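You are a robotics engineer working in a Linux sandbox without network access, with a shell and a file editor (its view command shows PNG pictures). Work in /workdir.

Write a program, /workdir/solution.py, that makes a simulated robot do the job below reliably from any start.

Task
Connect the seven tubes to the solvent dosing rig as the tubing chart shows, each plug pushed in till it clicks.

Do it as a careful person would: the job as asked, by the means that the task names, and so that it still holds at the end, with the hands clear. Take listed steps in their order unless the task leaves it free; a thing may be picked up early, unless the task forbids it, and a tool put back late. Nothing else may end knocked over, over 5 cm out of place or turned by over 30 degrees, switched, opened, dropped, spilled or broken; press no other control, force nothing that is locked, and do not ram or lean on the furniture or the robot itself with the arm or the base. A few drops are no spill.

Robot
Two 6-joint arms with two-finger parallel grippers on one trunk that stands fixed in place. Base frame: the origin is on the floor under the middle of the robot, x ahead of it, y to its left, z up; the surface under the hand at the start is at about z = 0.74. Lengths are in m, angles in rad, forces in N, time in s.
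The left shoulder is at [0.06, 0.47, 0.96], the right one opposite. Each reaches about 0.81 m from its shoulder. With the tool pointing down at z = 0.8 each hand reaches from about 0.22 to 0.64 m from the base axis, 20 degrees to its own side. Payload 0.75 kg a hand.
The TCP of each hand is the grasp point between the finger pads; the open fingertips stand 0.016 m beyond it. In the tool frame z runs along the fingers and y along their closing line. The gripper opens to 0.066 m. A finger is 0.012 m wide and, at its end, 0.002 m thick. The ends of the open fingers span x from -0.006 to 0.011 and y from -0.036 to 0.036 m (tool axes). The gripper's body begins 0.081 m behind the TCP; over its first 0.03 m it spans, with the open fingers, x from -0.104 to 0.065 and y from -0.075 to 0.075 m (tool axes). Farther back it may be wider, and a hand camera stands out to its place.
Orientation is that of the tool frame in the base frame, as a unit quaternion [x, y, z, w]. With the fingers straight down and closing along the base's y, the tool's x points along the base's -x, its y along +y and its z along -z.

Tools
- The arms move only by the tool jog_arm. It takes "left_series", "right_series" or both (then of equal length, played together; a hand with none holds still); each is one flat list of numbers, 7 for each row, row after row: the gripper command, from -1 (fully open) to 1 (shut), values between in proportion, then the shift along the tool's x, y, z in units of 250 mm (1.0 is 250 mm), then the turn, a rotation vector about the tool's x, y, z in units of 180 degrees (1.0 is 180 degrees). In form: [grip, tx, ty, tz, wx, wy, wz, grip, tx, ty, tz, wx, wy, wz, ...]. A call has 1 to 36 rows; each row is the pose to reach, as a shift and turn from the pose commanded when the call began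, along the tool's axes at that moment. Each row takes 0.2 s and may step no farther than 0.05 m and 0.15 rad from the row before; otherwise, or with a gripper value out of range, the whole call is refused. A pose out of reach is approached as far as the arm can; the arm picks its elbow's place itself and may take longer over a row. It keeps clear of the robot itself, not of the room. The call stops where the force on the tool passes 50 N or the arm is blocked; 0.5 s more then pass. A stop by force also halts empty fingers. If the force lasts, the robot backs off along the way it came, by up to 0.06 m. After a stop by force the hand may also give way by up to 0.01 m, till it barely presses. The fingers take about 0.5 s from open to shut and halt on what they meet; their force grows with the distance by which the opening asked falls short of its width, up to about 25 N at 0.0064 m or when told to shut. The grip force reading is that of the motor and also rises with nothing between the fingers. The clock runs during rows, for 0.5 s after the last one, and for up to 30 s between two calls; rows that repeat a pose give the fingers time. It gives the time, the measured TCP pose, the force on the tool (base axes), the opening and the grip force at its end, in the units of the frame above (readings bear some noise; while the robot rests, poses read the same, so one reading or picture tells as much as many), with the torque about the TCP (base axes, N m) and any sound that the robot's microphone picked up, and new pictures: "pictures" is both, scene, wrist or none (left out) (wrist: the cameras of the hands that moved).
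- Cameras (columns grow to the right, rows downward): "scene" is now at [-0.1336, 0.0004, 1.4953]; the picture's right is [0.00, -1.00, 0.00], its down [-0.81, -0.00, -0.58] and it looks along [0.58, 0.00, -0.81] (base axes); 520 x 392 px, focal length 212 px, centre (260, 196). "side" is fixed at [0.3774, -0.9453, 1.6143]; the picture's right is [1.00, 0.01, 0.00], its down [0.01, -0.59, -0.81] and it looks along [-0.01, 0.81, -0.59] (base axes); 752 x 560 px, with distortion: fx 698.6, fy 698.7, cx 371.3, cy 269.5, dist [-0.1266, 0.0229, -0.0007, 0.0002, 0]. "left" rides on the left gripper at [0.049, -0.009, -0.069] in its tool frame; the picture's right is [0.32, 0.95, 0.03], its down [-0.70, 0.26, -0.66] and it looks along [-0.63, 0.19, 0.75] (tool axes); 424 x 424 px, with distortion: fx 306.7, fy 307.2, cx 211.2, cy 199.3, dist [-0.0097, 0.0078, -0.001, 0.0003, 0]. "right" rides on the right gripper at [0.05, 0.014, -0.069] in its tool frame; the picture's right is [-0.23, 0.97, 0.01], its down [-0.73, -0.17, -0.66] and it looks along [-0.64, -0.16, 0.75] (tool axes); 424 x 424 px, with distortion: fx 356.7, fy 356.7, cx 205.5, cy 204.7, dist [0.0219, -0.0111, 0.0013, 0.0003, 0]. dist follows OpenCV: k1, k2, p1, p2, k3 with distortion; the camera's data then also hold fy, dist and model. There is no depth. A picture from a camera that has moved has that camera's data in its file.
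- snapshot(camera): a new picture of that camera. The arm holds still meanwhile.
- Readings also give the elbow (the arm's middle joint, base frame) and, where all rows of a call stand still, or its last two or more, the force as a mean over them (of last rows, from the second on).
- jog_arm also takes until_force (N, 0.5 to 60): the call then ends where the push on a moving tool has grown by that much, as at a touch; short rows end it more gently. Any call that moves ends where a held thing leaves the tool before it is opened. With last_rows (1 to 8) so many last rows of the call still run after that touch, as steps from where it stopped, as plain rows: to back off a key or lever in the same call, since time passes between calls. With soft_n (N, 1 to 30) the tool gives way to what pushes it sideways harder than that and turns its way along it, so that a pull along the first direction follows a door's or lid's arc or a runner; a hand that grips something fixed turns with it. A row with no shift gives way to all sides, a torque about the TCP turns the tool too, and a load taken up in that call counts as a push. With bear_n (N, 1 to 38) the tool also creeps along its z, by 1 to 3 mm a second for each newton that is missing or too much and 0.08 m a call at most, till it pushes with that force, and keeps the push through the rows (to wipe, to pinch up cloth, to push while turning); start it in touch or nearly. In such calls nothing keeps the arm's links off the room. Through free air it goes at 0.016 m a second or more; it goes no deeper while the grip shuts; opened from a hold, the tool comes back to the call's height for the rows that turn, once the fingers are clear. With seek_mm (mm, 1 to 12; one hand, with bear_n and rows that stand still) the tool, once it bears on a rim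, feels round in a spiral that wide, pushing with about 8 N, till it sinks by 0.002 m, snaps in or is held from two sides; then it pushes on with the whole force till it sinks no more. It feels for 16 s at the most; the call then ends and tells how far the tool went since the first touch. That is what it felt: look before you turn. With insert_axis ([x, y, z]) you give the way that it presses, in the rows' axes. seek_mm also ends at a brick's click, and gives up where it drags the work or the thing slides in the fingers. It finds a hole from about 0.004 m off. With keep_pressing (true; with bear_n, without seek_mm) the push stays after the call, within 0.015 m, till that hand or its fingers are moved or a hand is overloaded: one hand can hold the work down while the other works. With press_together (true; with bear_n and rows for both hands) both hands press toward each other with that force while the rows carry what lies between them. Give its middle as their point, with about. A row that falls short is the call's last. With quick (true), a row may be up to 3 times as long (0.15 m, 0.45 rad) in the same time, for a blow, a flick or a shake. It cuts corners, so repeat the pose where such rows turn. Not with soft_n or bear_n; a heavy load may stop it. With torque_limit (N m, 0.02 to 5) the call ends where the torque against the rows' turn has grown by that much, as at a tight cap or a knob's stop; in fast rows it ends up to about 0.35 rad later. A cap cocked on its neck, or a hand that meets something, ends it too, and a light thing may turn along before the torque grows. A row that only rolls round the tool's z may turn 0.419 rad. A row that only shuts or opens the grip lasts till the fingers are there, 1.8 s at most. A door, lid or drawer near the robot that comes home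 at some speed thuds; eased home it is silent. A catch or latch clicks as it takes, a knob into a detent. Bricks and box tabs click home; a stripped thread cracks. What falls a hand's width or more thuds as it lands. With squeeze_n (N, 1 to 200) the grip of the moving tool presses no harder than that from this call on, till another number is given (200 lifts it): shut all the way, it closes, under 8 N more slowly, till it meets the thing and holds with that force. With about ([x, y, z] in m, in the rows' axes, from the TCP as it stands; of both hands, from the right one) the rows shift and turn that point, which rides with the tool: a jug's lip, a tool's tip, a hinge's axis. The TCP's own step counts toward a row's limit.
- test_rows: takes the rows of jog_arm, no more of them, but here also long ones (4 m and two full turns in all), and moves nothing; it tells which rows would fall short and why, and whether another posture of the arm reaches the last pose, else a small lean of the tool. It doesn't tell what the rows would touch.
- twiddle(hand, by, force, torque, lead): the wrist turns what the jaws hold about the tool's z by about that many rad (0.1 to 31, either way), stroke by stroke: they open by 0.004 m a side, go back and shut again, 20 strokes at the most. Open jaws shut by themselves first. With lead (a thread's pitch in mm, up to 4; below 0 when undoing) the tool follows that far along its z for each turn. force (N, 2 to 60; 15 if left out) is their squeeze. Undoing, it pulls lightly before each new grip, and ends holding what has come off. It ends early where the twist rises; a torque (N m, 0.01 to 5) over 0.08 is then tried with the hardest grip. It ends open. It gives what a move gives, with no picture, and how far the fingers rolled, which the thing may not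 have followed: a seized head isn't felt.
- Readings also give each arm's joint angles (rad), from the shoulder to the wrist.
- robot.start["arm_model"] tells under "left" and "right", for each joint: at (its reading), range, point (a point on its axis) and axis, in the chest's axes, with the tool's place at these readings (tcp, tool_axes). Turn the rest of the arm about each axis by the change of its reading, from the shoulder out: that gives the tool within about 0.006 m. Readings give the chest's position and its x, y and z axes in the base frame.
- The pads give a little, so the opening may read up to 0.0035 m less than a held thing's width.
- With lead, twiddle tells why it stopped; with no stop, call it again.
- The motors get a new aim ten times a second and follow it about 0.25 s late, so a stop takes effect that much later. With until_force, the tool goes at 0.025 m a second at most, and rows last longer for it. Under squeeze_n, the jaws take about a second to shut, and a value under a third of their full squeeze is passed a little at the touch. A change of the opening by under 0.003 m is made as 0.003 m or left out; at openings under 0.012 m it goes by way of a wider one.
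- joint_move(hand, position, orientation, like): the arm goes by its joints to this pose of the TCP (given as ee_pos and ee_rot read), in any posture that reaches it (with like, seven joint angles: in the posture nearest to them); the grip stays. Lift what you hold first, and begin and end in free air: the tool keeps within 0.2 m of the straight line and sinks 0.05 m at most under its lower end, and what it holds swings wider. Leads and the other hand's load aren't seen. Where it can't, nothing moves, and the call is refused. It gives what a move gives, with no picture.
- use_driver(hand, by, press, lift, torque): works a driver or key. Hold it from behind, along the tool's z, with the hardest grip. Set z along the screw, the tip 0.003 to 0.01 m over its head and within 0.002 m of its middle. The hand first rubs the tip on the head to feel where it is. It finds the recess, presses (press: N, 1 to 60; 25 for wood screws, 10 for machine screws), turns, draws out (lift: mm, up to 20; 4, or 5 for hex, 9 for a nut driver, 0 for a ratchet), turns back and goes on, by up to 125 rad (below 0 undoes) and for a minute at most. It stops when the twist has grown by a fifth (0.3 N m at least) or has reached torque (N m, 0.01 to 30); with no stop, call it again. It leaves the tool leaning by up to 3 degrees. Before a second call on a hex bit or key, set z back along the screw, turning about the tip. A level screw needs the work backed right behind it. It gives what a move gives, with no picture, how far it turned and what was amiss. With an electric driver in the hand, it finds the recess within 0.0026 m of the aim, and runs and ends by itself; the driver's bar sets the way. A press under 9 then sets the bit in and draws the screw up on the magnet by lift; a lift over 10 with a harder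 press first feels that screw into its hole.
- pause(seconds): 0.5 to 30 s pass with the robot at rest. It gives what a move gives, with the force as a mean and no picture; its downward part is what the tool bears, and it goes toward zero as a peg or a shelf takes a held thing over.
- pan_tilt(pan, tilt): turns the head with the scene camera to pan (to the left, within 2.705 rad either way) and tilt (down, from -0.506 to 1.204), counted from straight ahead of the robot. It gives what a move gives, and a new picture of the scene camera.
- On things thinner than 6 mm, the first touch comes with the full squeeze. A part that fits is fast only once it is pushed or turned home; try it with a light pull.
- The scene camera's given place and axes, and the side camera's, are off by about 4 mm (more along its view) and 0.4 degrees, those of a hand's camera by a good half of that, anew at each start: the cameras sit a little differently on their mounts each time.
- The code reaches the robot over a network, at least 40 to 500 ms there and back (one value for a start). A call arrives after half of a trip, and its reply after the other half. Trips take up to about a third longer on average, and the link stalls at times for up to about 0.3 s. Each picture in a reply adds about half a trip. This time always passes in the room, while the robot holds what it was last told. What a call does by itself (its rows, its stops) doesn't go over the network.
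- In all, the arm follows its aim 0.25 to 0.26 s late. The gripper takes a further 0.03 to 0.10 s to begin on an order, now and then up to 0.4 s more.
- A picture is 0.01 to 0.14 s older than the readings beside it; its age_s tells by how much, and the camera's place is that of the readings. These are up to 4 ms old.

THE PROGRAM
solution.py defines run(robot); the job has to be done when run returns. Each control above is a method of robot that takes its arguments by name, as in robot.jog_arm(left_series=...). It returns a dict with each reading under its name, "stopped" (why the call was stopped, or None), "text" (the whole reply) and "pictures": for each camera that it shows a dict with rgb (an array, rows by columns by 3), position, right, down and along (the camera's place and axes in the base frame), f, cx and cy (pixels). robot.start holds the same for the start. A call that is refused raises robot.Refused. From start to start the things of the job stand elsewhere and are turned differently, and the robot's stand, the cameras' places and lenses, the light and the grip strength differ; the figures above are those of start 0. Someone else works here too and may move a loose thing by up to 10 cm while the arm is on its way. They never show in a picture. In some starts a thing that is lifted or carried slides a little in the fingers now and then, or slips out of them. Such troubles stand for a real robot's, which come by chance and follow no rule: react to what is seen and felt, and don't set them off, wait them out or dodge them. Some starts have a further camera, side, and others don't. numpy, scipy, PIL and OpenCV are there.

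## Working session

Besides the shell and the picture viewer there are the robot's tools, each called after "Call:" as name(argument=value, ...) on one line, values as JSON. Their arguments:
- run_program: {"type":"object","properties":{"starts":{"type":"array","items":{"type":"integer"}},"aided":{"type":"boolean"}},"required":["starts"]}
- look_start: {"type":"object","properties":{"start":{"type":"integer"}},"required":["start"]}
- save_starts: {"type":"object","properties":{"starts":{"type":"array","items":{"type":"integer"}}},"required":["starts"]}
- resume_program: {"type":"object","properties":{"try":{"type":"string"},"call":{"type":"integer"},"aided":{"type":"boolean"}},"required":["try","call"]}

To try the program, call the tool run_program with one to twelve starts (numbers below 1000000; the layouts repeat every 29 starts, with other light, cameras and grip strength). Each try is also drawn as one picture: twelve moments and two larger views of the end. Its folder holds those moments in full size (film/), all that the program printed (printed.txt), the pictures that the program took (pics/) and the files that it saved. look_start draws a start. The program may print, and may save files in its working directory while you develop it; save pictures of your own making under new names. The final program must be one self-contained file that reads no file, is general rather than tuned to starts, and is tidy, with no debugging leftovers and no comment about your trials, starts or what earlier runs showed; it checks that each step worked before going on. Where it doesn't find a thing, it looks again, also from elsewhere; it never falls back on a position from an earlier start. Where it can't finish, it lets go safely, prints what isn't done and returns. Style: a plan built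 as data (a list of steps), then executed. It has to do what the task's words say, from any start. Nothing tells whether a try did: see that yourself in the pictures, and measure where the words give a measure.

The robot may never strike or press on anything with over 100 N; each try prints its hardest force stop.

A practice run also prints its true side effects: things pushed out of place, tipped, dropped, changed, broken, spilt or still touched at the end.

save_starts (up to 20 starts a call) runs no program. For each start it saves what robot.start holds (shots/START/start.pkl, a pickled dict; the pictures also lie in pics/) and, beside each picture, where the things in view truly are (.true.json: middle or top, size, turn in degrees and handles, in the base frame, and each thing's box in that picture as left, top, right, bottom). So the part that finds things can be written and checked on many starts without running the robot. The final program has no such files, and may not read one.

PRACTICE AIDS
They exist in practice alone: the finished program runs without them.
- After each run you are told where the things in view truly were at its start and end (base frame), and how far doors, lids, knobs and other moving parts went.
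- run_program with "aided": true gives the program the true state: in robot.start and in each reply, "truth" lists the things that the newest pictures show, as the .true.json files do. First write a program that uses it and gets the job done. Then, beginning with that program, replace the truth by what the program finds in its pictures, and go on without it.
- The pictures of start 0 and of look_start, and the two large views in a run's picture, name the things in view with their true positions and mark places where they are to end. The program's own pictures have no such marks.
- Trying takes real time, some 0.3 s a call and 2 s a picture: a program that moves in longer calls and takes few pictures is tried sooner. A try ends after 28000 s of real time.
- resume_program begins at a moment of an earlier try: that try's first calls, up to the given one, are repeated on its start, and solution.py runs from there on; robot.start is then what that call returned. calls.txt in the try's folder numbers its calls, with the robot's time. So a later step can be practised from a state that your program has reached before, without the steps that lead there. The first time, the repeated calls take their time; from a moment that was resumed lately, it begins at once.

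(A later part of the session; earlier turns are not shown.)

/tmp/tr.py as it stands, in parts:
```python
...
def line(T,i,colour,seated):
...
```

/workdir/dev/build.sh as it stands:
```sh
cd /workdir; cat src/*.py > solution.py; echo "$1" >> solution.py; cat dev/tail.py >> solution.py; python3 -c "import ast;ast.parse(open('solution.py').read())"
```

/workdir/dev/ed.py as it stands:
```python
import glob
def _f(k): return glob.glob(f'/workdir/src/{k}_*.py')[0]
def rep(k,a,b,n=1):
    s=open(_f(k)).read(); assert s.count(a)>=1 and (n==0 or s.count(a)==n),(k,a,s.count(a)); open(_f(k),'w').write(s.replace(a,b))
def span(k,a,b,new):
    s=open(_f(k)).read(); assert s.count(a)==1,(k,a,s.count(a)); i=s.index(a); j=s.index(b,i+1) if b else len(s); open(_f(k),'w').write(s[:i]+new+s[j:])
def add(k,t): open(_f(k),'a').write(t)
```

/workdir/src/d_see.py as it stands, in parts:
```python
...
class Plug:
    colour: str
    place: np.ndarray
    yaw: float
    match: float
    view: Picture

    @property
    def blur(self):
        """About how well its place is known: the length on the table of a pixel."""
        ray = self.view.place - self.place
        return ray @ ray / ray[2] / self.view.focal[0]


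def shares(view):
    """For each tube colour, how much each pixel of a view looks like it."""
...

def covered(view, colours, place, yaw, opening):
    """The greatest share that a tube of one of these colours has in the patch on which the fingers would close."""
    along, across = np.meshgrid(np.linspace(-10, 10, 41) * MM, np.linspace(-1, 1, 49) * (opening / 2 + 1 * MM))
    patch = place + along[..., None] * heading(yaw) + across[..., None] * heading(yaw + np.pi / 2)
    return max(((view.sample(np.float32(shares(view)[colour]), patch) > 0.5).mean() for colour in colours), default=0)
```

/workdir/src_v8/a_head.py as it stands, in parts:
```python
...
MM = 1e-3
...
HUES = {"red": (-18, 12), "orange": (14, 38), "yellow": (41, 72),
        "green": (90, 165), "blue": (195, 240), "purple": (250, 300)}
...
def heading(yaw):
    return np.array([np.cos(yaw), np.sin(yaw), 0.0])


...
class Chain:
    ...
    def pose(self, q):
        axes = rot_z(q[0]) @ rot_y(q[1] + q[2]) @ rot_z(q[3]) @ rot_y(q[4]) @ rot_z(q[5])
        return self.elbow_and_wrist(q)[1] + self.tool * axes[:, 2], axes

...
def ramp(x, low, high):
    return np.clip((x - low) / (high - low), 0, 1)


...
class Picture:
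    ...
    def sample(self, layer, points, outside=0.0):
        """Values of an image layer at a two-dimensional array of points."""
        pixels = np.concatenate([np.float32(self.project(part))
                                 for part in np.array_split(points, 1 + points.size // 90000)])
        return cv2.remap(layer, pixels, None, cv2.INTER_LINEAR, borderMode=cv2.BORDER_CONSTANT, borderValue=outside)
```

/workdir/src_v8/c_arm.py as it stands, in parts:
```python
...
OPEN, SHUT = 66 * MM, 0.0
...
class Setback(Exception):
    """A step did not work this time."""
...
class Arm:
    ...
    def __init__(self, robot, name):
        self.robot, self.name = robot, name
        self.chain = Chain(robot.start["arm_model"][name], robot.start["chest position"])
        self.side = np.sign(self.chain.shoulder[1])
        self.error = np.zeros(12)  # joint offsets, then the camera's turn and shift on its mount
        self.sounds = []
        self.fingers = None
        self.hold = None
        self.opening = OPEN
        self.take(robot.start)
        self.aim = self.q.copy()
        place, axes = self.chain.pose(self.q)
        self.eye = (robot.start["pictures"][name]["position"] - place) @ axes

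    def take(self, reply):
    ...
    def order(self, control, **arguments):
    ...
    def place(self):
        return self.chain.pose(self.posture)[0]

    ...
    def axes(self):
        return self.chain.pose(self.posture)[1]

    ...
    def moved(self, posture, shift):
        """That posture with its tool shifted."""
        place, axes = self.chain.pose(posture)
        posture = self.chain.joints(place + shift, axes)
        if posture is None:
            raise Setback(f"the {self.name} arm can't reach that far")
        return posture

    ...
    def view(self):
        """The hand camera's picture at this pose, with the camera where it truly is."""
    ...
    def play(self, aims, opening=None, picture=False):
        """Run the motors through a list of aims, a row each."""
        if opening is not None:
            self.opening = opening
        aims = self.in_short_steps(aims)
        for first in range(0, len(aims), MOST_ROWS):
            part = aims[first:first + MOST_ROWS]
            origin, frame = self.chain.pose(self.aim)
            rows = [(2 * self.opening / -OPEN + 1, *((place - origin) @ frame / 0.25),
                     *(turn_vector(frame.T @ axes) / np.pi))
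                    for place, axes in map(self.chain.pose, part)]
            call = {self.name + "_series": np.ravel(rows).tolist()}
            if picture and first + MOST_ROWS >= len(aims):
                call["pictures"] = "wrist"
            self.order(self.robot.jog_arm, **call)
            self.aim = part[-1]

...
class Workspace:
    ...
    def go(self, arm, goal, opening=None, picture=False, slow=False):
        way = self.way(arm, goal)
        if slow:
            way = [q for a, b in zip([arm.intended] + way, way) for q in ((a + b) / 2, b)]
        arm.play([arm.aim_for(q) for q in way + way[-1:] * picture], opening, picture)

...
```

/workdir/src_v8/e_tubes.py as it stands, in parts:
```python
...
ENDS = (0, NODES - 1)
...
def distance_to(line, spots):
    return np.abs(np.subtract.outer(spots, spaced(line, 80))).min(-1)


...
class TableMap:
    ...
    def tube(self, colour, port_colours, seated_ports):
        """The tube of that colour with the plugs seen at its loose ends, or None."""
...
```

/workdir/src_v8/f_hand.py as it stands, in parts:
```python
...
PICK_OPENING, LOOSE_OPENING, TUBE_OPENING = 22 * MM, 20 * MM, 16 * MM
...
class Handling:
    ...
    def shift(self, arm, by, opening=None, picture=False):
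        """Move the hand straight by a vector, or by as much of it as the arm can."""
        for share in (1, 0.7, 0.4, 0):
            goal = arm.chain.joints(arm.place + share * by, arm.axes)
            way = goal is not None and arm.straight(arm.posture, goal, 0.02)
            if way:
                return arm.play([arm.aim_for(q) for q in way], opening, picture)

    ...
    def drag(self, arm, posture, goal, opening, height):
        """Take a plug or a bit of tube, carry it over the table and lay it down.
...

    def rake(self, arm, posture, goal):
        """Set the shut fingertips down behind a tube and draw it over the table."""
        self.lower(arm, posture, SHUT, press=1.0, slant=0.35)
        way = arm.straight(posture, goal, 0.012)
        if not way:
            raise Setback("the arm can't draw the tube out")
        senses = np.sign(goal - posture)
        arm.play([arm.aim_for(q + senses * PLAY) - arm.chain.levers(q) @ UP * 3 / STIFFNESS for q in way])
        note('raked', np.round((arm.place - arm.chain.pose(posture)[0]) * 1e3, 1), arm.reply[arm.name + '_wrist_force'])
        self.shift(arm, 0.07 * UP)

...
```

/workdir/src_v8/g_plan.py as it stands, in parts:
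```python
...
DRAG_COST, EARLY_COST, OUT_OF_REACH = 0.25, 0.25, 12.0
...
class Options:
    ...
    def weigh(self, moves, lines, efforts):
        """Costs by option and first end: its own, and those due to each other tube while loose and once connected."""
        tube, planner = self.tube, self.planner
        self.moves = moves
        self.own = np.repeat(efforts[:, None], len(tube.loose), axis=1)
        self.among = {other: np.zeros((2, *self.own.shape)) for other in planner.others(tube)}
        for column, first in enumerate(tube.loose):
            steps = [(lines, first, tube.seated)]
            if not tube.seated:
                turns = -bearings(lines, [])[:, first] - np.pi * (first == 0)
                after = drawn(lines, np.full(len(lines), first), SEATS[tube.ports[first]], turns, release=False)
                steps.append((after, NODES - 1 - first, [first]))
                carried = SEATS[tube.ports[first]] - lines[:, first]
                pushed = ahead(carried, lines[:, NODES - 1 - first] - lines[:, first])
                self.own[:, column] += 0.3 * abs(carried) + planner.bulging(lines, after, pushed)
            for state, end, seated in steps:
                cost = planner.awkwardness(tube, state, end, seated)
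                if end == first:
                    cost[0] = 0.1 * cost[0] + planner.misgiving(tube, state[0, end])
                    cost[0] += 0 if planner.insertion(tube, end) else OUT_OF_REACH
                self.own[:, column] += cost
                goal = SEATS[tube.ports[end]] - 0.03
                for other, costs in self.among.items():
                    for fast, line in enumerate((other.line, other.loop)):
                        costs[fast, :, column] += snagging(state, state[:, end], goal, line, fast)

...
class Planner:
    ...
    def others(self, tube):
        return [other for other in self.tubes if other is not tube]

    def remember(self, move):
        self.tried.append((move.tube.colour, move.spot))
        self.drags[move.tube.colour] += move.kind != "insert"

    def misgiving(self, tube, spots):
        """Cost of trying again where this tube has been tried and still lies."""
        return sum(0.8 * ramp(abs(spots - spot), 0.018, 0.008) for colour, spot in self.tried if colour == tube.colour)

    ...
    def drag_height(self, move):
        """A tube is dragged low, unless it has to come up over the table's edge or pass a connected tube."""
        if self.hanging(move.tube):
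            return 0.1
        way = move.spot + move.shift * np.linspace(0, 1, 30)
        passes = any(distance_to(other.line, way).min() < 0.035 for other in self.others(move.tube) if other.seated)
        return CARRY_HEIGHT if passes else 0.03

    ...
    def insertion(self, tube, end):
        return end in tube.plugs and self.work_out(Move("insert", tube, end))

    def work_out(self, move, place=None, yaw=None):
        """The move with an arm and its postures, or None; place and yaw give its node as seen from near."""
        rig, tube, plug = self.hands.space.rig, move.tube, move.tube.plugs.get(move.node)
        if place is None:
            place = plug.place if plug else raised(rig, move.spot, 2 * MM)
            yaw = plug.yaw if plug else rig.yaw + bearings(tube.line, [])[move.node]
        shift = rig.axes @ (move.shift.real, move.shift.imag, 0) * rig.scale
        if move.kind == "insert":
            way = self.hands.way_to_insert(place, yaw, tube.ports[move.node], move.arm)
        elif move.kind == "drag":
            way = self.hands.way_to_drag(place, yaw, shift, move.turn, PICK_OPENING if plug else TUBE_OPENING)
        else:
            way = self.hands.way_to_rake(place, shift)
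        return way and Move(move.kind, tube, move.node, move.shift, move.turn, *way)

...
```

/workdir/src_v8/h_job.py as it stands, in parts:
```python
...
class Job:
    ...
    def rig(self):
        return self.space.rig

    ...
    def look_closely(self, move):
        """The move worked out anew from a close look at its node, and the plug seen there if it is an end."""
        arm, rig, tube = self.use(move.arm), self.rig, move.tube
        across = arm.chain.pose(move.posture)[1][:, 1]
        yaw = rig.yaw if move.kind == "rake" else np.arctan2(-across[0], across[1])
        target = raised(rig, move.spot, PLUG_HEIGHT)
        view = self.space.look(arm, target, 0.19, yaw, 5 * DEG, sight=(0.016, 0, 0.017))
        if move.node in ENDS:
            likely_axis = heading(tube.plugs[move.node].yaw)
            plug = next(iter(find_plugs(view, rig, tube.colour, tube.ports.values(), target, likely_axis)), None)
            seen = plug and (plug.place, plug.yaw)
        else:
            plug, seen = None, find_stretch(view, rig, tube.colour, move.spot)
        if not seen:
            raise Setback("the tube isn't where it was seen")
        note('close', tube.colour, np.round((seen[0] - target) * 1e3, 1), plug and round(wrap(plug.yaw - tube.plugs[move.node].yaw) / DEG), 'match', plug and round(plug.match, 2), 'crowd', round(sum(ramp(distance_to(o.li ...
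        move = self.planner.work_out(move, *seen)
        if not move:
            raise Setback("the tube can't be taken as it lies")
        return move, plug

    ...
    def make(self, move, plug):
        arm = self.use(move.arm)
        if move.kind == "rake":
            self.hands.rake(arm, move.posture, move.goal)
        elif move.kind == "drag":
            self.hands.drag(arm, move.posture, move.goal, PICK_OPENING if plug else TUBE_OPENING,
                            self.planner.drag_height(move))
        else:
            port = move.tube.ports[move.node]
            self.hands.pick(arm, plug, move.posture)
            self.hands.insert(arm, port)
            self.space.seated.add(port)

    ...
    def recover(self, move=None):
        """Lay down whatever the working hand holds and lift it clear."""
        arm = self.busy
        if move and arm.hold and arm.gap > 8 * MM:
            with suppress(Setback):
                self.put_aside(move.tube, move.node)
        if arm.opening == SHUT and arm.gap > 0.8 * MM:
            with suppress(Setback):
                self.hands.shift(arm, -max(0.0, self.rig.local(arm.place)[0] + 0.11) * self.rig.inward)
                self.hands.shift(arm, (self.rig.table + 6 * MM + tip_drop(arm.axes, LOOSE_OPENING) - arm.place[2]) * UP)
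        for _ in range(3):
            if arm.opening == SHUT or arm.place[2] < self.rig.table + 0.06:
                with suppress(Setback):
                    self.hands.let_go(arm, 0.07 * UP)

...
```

View /workdir/v/a.png

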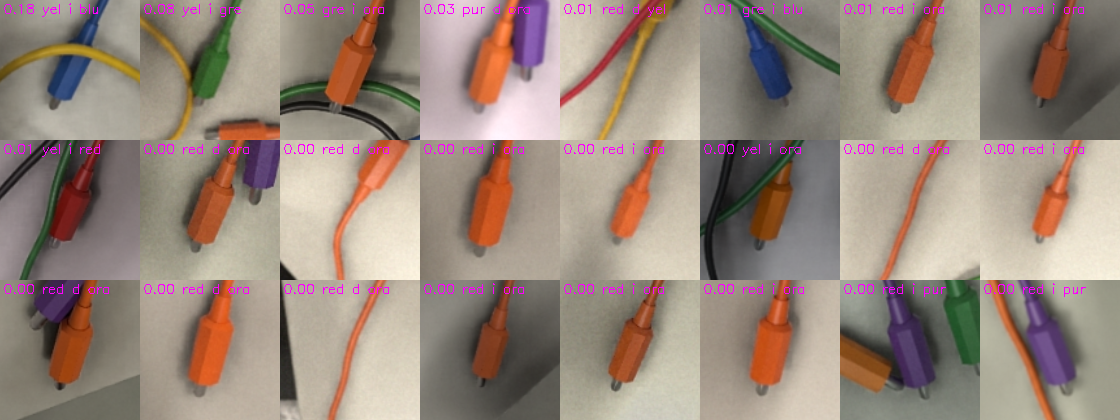

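```bash
cd /workdir; cat > /tmp/e.py <<'E'
exec(open('dev/ed.py').read())
span('d','def covered(',None,'''def tube_in_jaws(view, colours, place, yaw, opening):
    """Whether a tube of one of these hues passes where the fingers would close on what lies at place."""
    along, across = np.meshgrid(np.linspace(-10, 10, 41) * MM, np.linspace(-1, 1, 49) * (opening / 2 + 1 * MM))
    patch = place + along[..., None] * heading(yaw) + across[..., None] * heading(yaw + np.pi / 2)
    return any((view.sample(np.float32(shares(view)[colour]), patch) > 0.5).mean() > 0.04
               for colour in colours if colour in HUES)
''')
rep('g','''    @property
    def spot(self):
        return self.tube.line[self.node]
''','''    @property
    def spot(self):
        return self.tube.line[self.node]

    @property
    def opening(self):
        return PICK_OPENING if self.node in ENDS else TUBE_OPENING
''')
rep('g','move.turn, PICK_OPENING if plug else TUBE_OPENING)','move.turn, move.opening)')
rep('g','''    def remember(self, move):
''','''    def connected(self, tube):
        """The other tubes that have a plug in."""
        return [other for other in self.others(tube) if other.seated]

    def remember(self, move):
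''')
rep('g','for other in self.others(move.tube) if other.seated)','for other in self.connected(move.tube))')
rep('g','''                    cost[0] += 0 if planner.insertion(tube, end) else OUT_OF_REACH
''','''                    cost[0] += 0 if planner.insertion(tube, end) else OUT_OF_REACH
                    cost[0] += sum(ramp(distance_to(other.line, state[0, end]), 0.016, 0.011)
                                   for other in planner.connected(tube))
''')
rep('h','''            self.hands.drag(arm, move.posture, move.goal, PICK_OPENING if plug else TUBE_OPENING,
                            self.planner.drag_height(move))
''','''            self.hands.drag(arm, move.posture, move.goal, move.opening, self.planner.drag_height(move))
''')
rep('h','''        move = self.planner.work_out(move, *seen)
''','''        connected = [other.colour for other in self.planner.connected(tube)]
        last_resort = self.planner.misgiving(tube, move.spot) > 2
        if tube_in_jaws(view, connected, *seen, move.opening) and not last_resort:
            raise Setback("a connected tube would come along")
        move = self.planner.work_out(move, *seen)
''')
rep('c','''            self.order(self.robot.jog_arm, **call)
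''','''            self.course = self.chain.pose(part[-1])[0] - origin
            self.order(self.robot.jog_arm, **call)
''')
rep('c','''        self.opening = OPEN
        self.take(robot.start)
''','''        self.opening = OPEN
        self.course = np.zeros(3)
        self.take(robot.start)
''')
rep('f','''    def rake(self, arm, posture, goal):
''','''    def unhook(self, arm):
        """Free an empty hand that a tube has held back: give it slack along the rig, then draw the fingers out."""
        along = self.space.rig.axes[:, 1]
        self.space.go(arm, arm.moved(arm.posture, -0.1 * np.sign(arm.course @ along) * along), slow=True)
        self.shift(arm, -0.08 * arm.axes[:, 2])

    def rake(self, arm, posture, goal):
''')
rep('h','''        arm = self.busy
        if move and arm.hold''','''        arm = self.busy
        if arm.reply["stopped"] and arm.opening == OPEN and arm.place[2] > self.rig.table + 0.06:
            with suppress(Setback):
                self.hands.unhook(arm)
        if move and arm.hold''')
E
python3 /tmp/e.py; bash dev/build.sh "Job.connect_all = lambda self: None"
```

```text
(no output)
```

Call:
run_program(starts=[72500,95717], aided=true)

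```text
start 72500: the program ran to its end; ended at 55 s after 23 calls; force stops 0; side effects: none; picture: runs/028_start72500/film.png
truly, at the start (base frame, m): red tube middle [0.349, 0.201, 0.744]; red tube plug middle [0.343, 0.42, 0.746], turned -37.0 degrees; red tube plug middle [0.371, -0.025, 0.746], turned -13.0 degrees; orange tube middle [0.237, 0.024, 0.742]; orange tube plug middle [0.238, 0.245, 0.746], turned 23.0 degrees; orange tube plug middle [0.228, -0.19, 0.746], turned 40.0 degrees; yellow tube middle [0.438, 0.158, 0.742]; yellow tube plug middle [0.49, 0.382, 0.746], turned -11.0 degrees; yellow tube plug middle [0.375, -0.061, 0.746], turned -30.0 degrees; green tube middle [0.339, 0.036, 0.747]; green tube plug middle [0.301, 0.258, 0.746], turned 14.0 degrees; green tube plug middle [0.356, -0.194, 0.746], turned -175.0 degrees; blue tube middle [0.446, 0.065, 0.744]; blue tube plug middle [0.486, 0.289, 0.746], turned -6.0 degrees; blue tube plug middle [0.441, -0.163, 0.746], turned -4.0 degrees; purple tube middle [0.275, 0.22, 0.742]
truly, at the end (base frame, m): red tube middle [0.349, 0.201, 0.744]; red tube plug middle [0.343, 0.42, 0.746], turned -37.0 degrees; red tube plug middle [0.371, -0.025, 0.746], turned -13.0 degrees; orange tube middle [0.237, 0.024, 0.742]; orange tube plug middle [0.238, 0.245, 0.746], turned 23.0 degrees; orange tube plug middle [0.228, -0.19, 0.746], turned 40.0 degrees; yellow tube middle [0.438, 0.158, 0.742]; yellow tube plug middle [0.49, 0.382, 0.746], turned -11.0 degrees; yellow tube plug middle [0.375, -0.061, 0.746], turned -30.0 degrees; green tube middle [0.339, 0.036, 0.747]; green tube plug middle [0.301, 0.258, 0.746], turned 14.0 degrees; green tube plug middle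 [0.356, -0.194, 0.746], turned -175.0 degrees; blue tube middle [0.446, 0.065, 0.744]; blue tube plug middle [0.486, 0.289, 0.746], turned -6.0 degrees; blue tube plug middle [0.441, -0.163, 0.746], turned -4.0 degrees; purple tube middle [0.275, 0.22, 0.742]
All seven tubes are connected as the chart shows.

start 95717: the program ran to its end; ended at 65 s after 23 calls; force stops 0; side effects: none; picture: runs/028_start95717/film.png
truly, at the start (base frame, m): red tube middle [0.438, 0.258, 0.741]; red tube plug middle [0.47, 0.488, 0.745], turned -9.0 degrees; red tube plug middle [0.402, 0.03, 0.745], turned -6.0 degrees; orange tube middle [0.321, 0.019, 0.741]; orange tube plug middle [0.257, 0.234, 0.745], turned 16.0 degrees; orange tube plug middle [0.303, -0.201, 0.745], turned -30.0 degrees; yellow tube middle [0.423, 0.155, 0.743]; yellow tube plug middle [0.444, 0.386, 0.745], turned 173.0 degrees; yellow tube plug middle [0.404, -0.075, 0.745], turned -7.0 degrees; green tube middle [0.379, 0.09, 0.742]; green tube plug middle [0.399, -0.141, 0.745], turned 6.0 degrees; blue tube middle [0.474, 0.157, 0.741]; blue tube plug middle [0.495, 0.383, 0.745], turned -19.0 degrees; blue tube plug middle [0.494, -0.073, 0.745], turned 0.0 degrees; purple tube middle [0.368, 0.207, 0.741]; purple tube plug middle [0.378, 0.439, 0.745], turned -3.0 degrees
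truly, at the end (base frame, m): red tube middle [0.438, 0.258, 0.741]; red tube plug middle [0.402, 0.03, 0.745], turned -6.0 degrees; orange tube middle [0.321, 0.019, 0.741]; orange tube plug middle [0.257, 0.234, 0.745], turned 16.0 degrees; orange tube plug middle [0.303, -0.201, 0.745], turned -30.0 degrees; yellow tube middle [0.423, 0.155, 0.743]; yellow tube plug middle [0.404, -0.075, 0.745], turned -7.0 degrees; green tube middle [0.379, 0.09, 0.742]; green tube plug middle [0.399, -0.141, 0.745], turned 6.0 degrees; blue tube middle [0.474, 0.157, 0.741]; blue tube plug middle [0.495, 0.383, 0.745], turned -19.0 degrees; blue tube plug middle [0.494, -0.073, 0.745], turned 0.0 degrees; purple tube middle [0.368, 0.207, 0.741]; purple tube plug middle [0.355, -0.024, 0.745], turned -4.0 degrees; black tube middle [0.434, 0.083, 0.744]; black tube plug middle [0.45, -0.148, 0.745], turned 5.0 degrees
All seven tubes are connected as the chart shows.
```

```bash
cd /workdir; ls; cat /tmp/h.py; cat dev/build.sh; cat dev/final.sh; wc -l src/*.py; diff -r src src_v8
```

```text
dev
pics
runs
shots
solution.py
src
src_v1
src_v2
src_v3
src_v4
src_v5
src_v6
src_v7
src_v8
start0
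v
def run(robot):
    import pickle
    job = Job(robot); sp = job.space
    c = [n for n in pickle.load(open('/workdir/runs/021_start3106/log.pkl','rb'))[1] if n[1]=='cal'][-1][2]
    sp.rig = rig = Rig(c['rig'])
    for a,e,f in zip(sp.arms,c['err'],c['fingers']): a.error=e; a.fingers=f
    job.connections=[Connection(dict(zip('roygbpk',COLOURS))[c],i) for i,c in enumerate('royyrobgpkkgbp')]
    sp.seated={6,12}; job.stand_clear()
    proper=job.planner.drag_height
    for height in (lambda m:0.03, proper):
        job.planner.drag_height=height
        job.planner.tubes, job.planner.edge = job.survey(0)
        tube=[t for t in job.planner.tubes if t.colour=='black'][0]
        move=job.planner.work_out(Move('drag',tube,14,complex(-0.14,-0.30)-tube.line[14],-12*DEG))
        print('spot',move.spot,'height',height(move))
        n=len(_LOG)
        try: job.make(*job.look_closely(move))
        except Setback as e: print('setback',e); job.recover(move)
        print([np.round(l[2]['right_wrist_force']).tolist() for l in _LOG[n:] if 'right_wrist_force' in l[2]])
    job.survey(0)
_init = Arm.__init__
def _i(self, robot, name):
    import pickle
    s = pickle.load(open('/workdir/runs/021_start3106/log.pkl','rb'))[0][0][2]
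    robot.start = {**s, **robot.start, 'pictures': {**(robot.start.get('pictures') or {}), **robot.snapshot(camera=name)['pictures']}}
    _init(self, robot, name)
Arm.__init__ = _i
cd /workdir; cat src/*.py > solution.py; echo "$1" >> solution.py; cat dev/tail.py >> solution.py; python3 -c "import ast;ast.parse(open('solution.py').read())"
cd /workdir; cat src/*.py | grep -v '^ *note(' > ${1:-solution.py}
python3 - ${1:-solution.py} <<'PY'
import ast,re,sys
s=open(sys.argv[1]).read(); t=ast.parse(s)
names=set()
for n in ast.walk(t):
    if isinstance(n,(ast.FunctionDef,ast.ClassDef)): names.add(n.name)
    if isinstance(n,ast.Name) and isinstance(n.ctx,ast.Store): names.add(n.id)
    if isinstance(n,ast.Attribute) and isinstance(n.ctx,ast.Store): names.add(n.attr)
    if isinstance(n,ast.alias): names.add(n.asname or n.name)
print('used once:',[n for n in names if len(re.findall(r'\b'+n+r'\b',s))<2])
for f in ast.walk(t):
    if isinstance(f,ast.FunctionDef):
        st={n.id for n in ast.walk(f) if isinstance(n,ast.Name) and isinstance(n.ctx,ast.Store)}|{a.arg for a in f.args.args}
        ld={n.id for n in ast.walk(f) if isinstance(n,ast.Name) and isinstance(n.ctx,ast.Load)}
        if st-ld-{'_','self'}: print(f.name,st-ld-{'_','self'})
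print(len(s.split('\n')),'lines; longest',max(map(len,s.split('\n'))),'over 130:',sum(len(l)>130 for l in s.split('\n')),'note' in s,'_tb' in s)
PY
   180 src/a_head.py
   120 src/b_rig.py
   343 src/c_arm.py
   255 src/d_see.py
   246 src/e_tubes.py
   315 src/f_hand.py
   276 src/g_plan.py
   306 src/h_job.py
  2041 total
diff -r src/c_arm.py src_v8/c_arm.py
51d50
<         self.course = np.zeros(3)
153d151
<             self.course = self.chain.pose(part[-1])[0] - origin
diff -r src/d_see.py src_v8/d_see.py
248,255d247
< 
< 
< def tube_in_jaws(view, colours, place, yaw, opening):
<     """Whether a tube of one of these hues passes where the fingers would close on what lies at place."""
<     along, across = np.meshgrid(np.linspace(-10, 10, 41) * MM, np.linspace(-1, 1, 49) * (opening / 2 + 1 * MM))
<     patch = place + along[..., None] * heading(yaw) + across[..., None] * heading(yaw + np.pi / 2)
<     return any((view.sample(np.float32(shares(view)[colour]), patch) > 0.5).mean() > 0.04
<                for colour in colours if colour in HUES)
diff -r src/f_hand.py src_v8/f_hand.py
175,180d174
<     def unhook(self, arm):
<         """Free an empty hand that a tube has held back: give it slack along the rig, then draw the fingers out."""
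<         along = self.space.rig.axes[:, 1]
<         self.space.go(arm, arm.moved(arm.posture, -0.1 * np.sign(arm.course @ along) * along), slow=True)
<         self.shift(arm, -0.08 * arm.axes[:, 2])
< 
diff -r src/g_plan.py src_v8/g_plan.py
30,33d29
<     @property
<     def opening(self):
<         return PICK_OPENING if self.node in ENDS else TUBE_OPENING
< 
153,154d148
<                     cost[0] += sum(ramp(distance_to(other.line, state[0, end]), 0.016, 0.011)
<                                    for other in planner.connected(tube))
180,183d173
<     def connected(self, tube):
<         """The other tubes that have a plug in."""
<         return [other for other in self.others(tube) if other.seated]
< 
200c190
<         passes = any(distance_to(other.line, way).min() < 0.035 for other in self.connected(move.tube))
---
>         passes = any(distance_to(other.line, way).min() < 0.035 for other in self.others(move.tube) if other.seated)
237c227
<             way = self.hands.way_to_drag(place, yaw, shift, move.turn, move.opening)
---
>             way = self.hands.way_to_drag(place, yaw, shift, move.turn, PICK_OPENING if plug else TUBE_OPENING)
diff -r src/h_job.py src_v8/h_job.py
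154,157d153
<         connected = [other.colour for other in self.planner.connected(tube)]
<         last_resort = self.planner.misgiving(tube, move.spot) > 2
<         if tube_in_jaws(view, connected, *seen, move.opening) and not last_resort:
<             raise Setback("a connected tube would come along")
170c166,167
<             self.hands.drag(arm, move.posture, move.goal, move.opening, self.planner.drag_height(move))
---
>             self.hands.drag(arm, move.posture, move.goal, PICK_OPENING if plug else TUBE_OPENING,
>                             self.planner.drag_height(move))
201,203d197
<         if arm.reply["stopped"] and arm.opening == OPEN and arm.place[2] > self.rig.table + 0.06:
<             with suppress(Setback):
<                 self.hands.unhook(arm)
```

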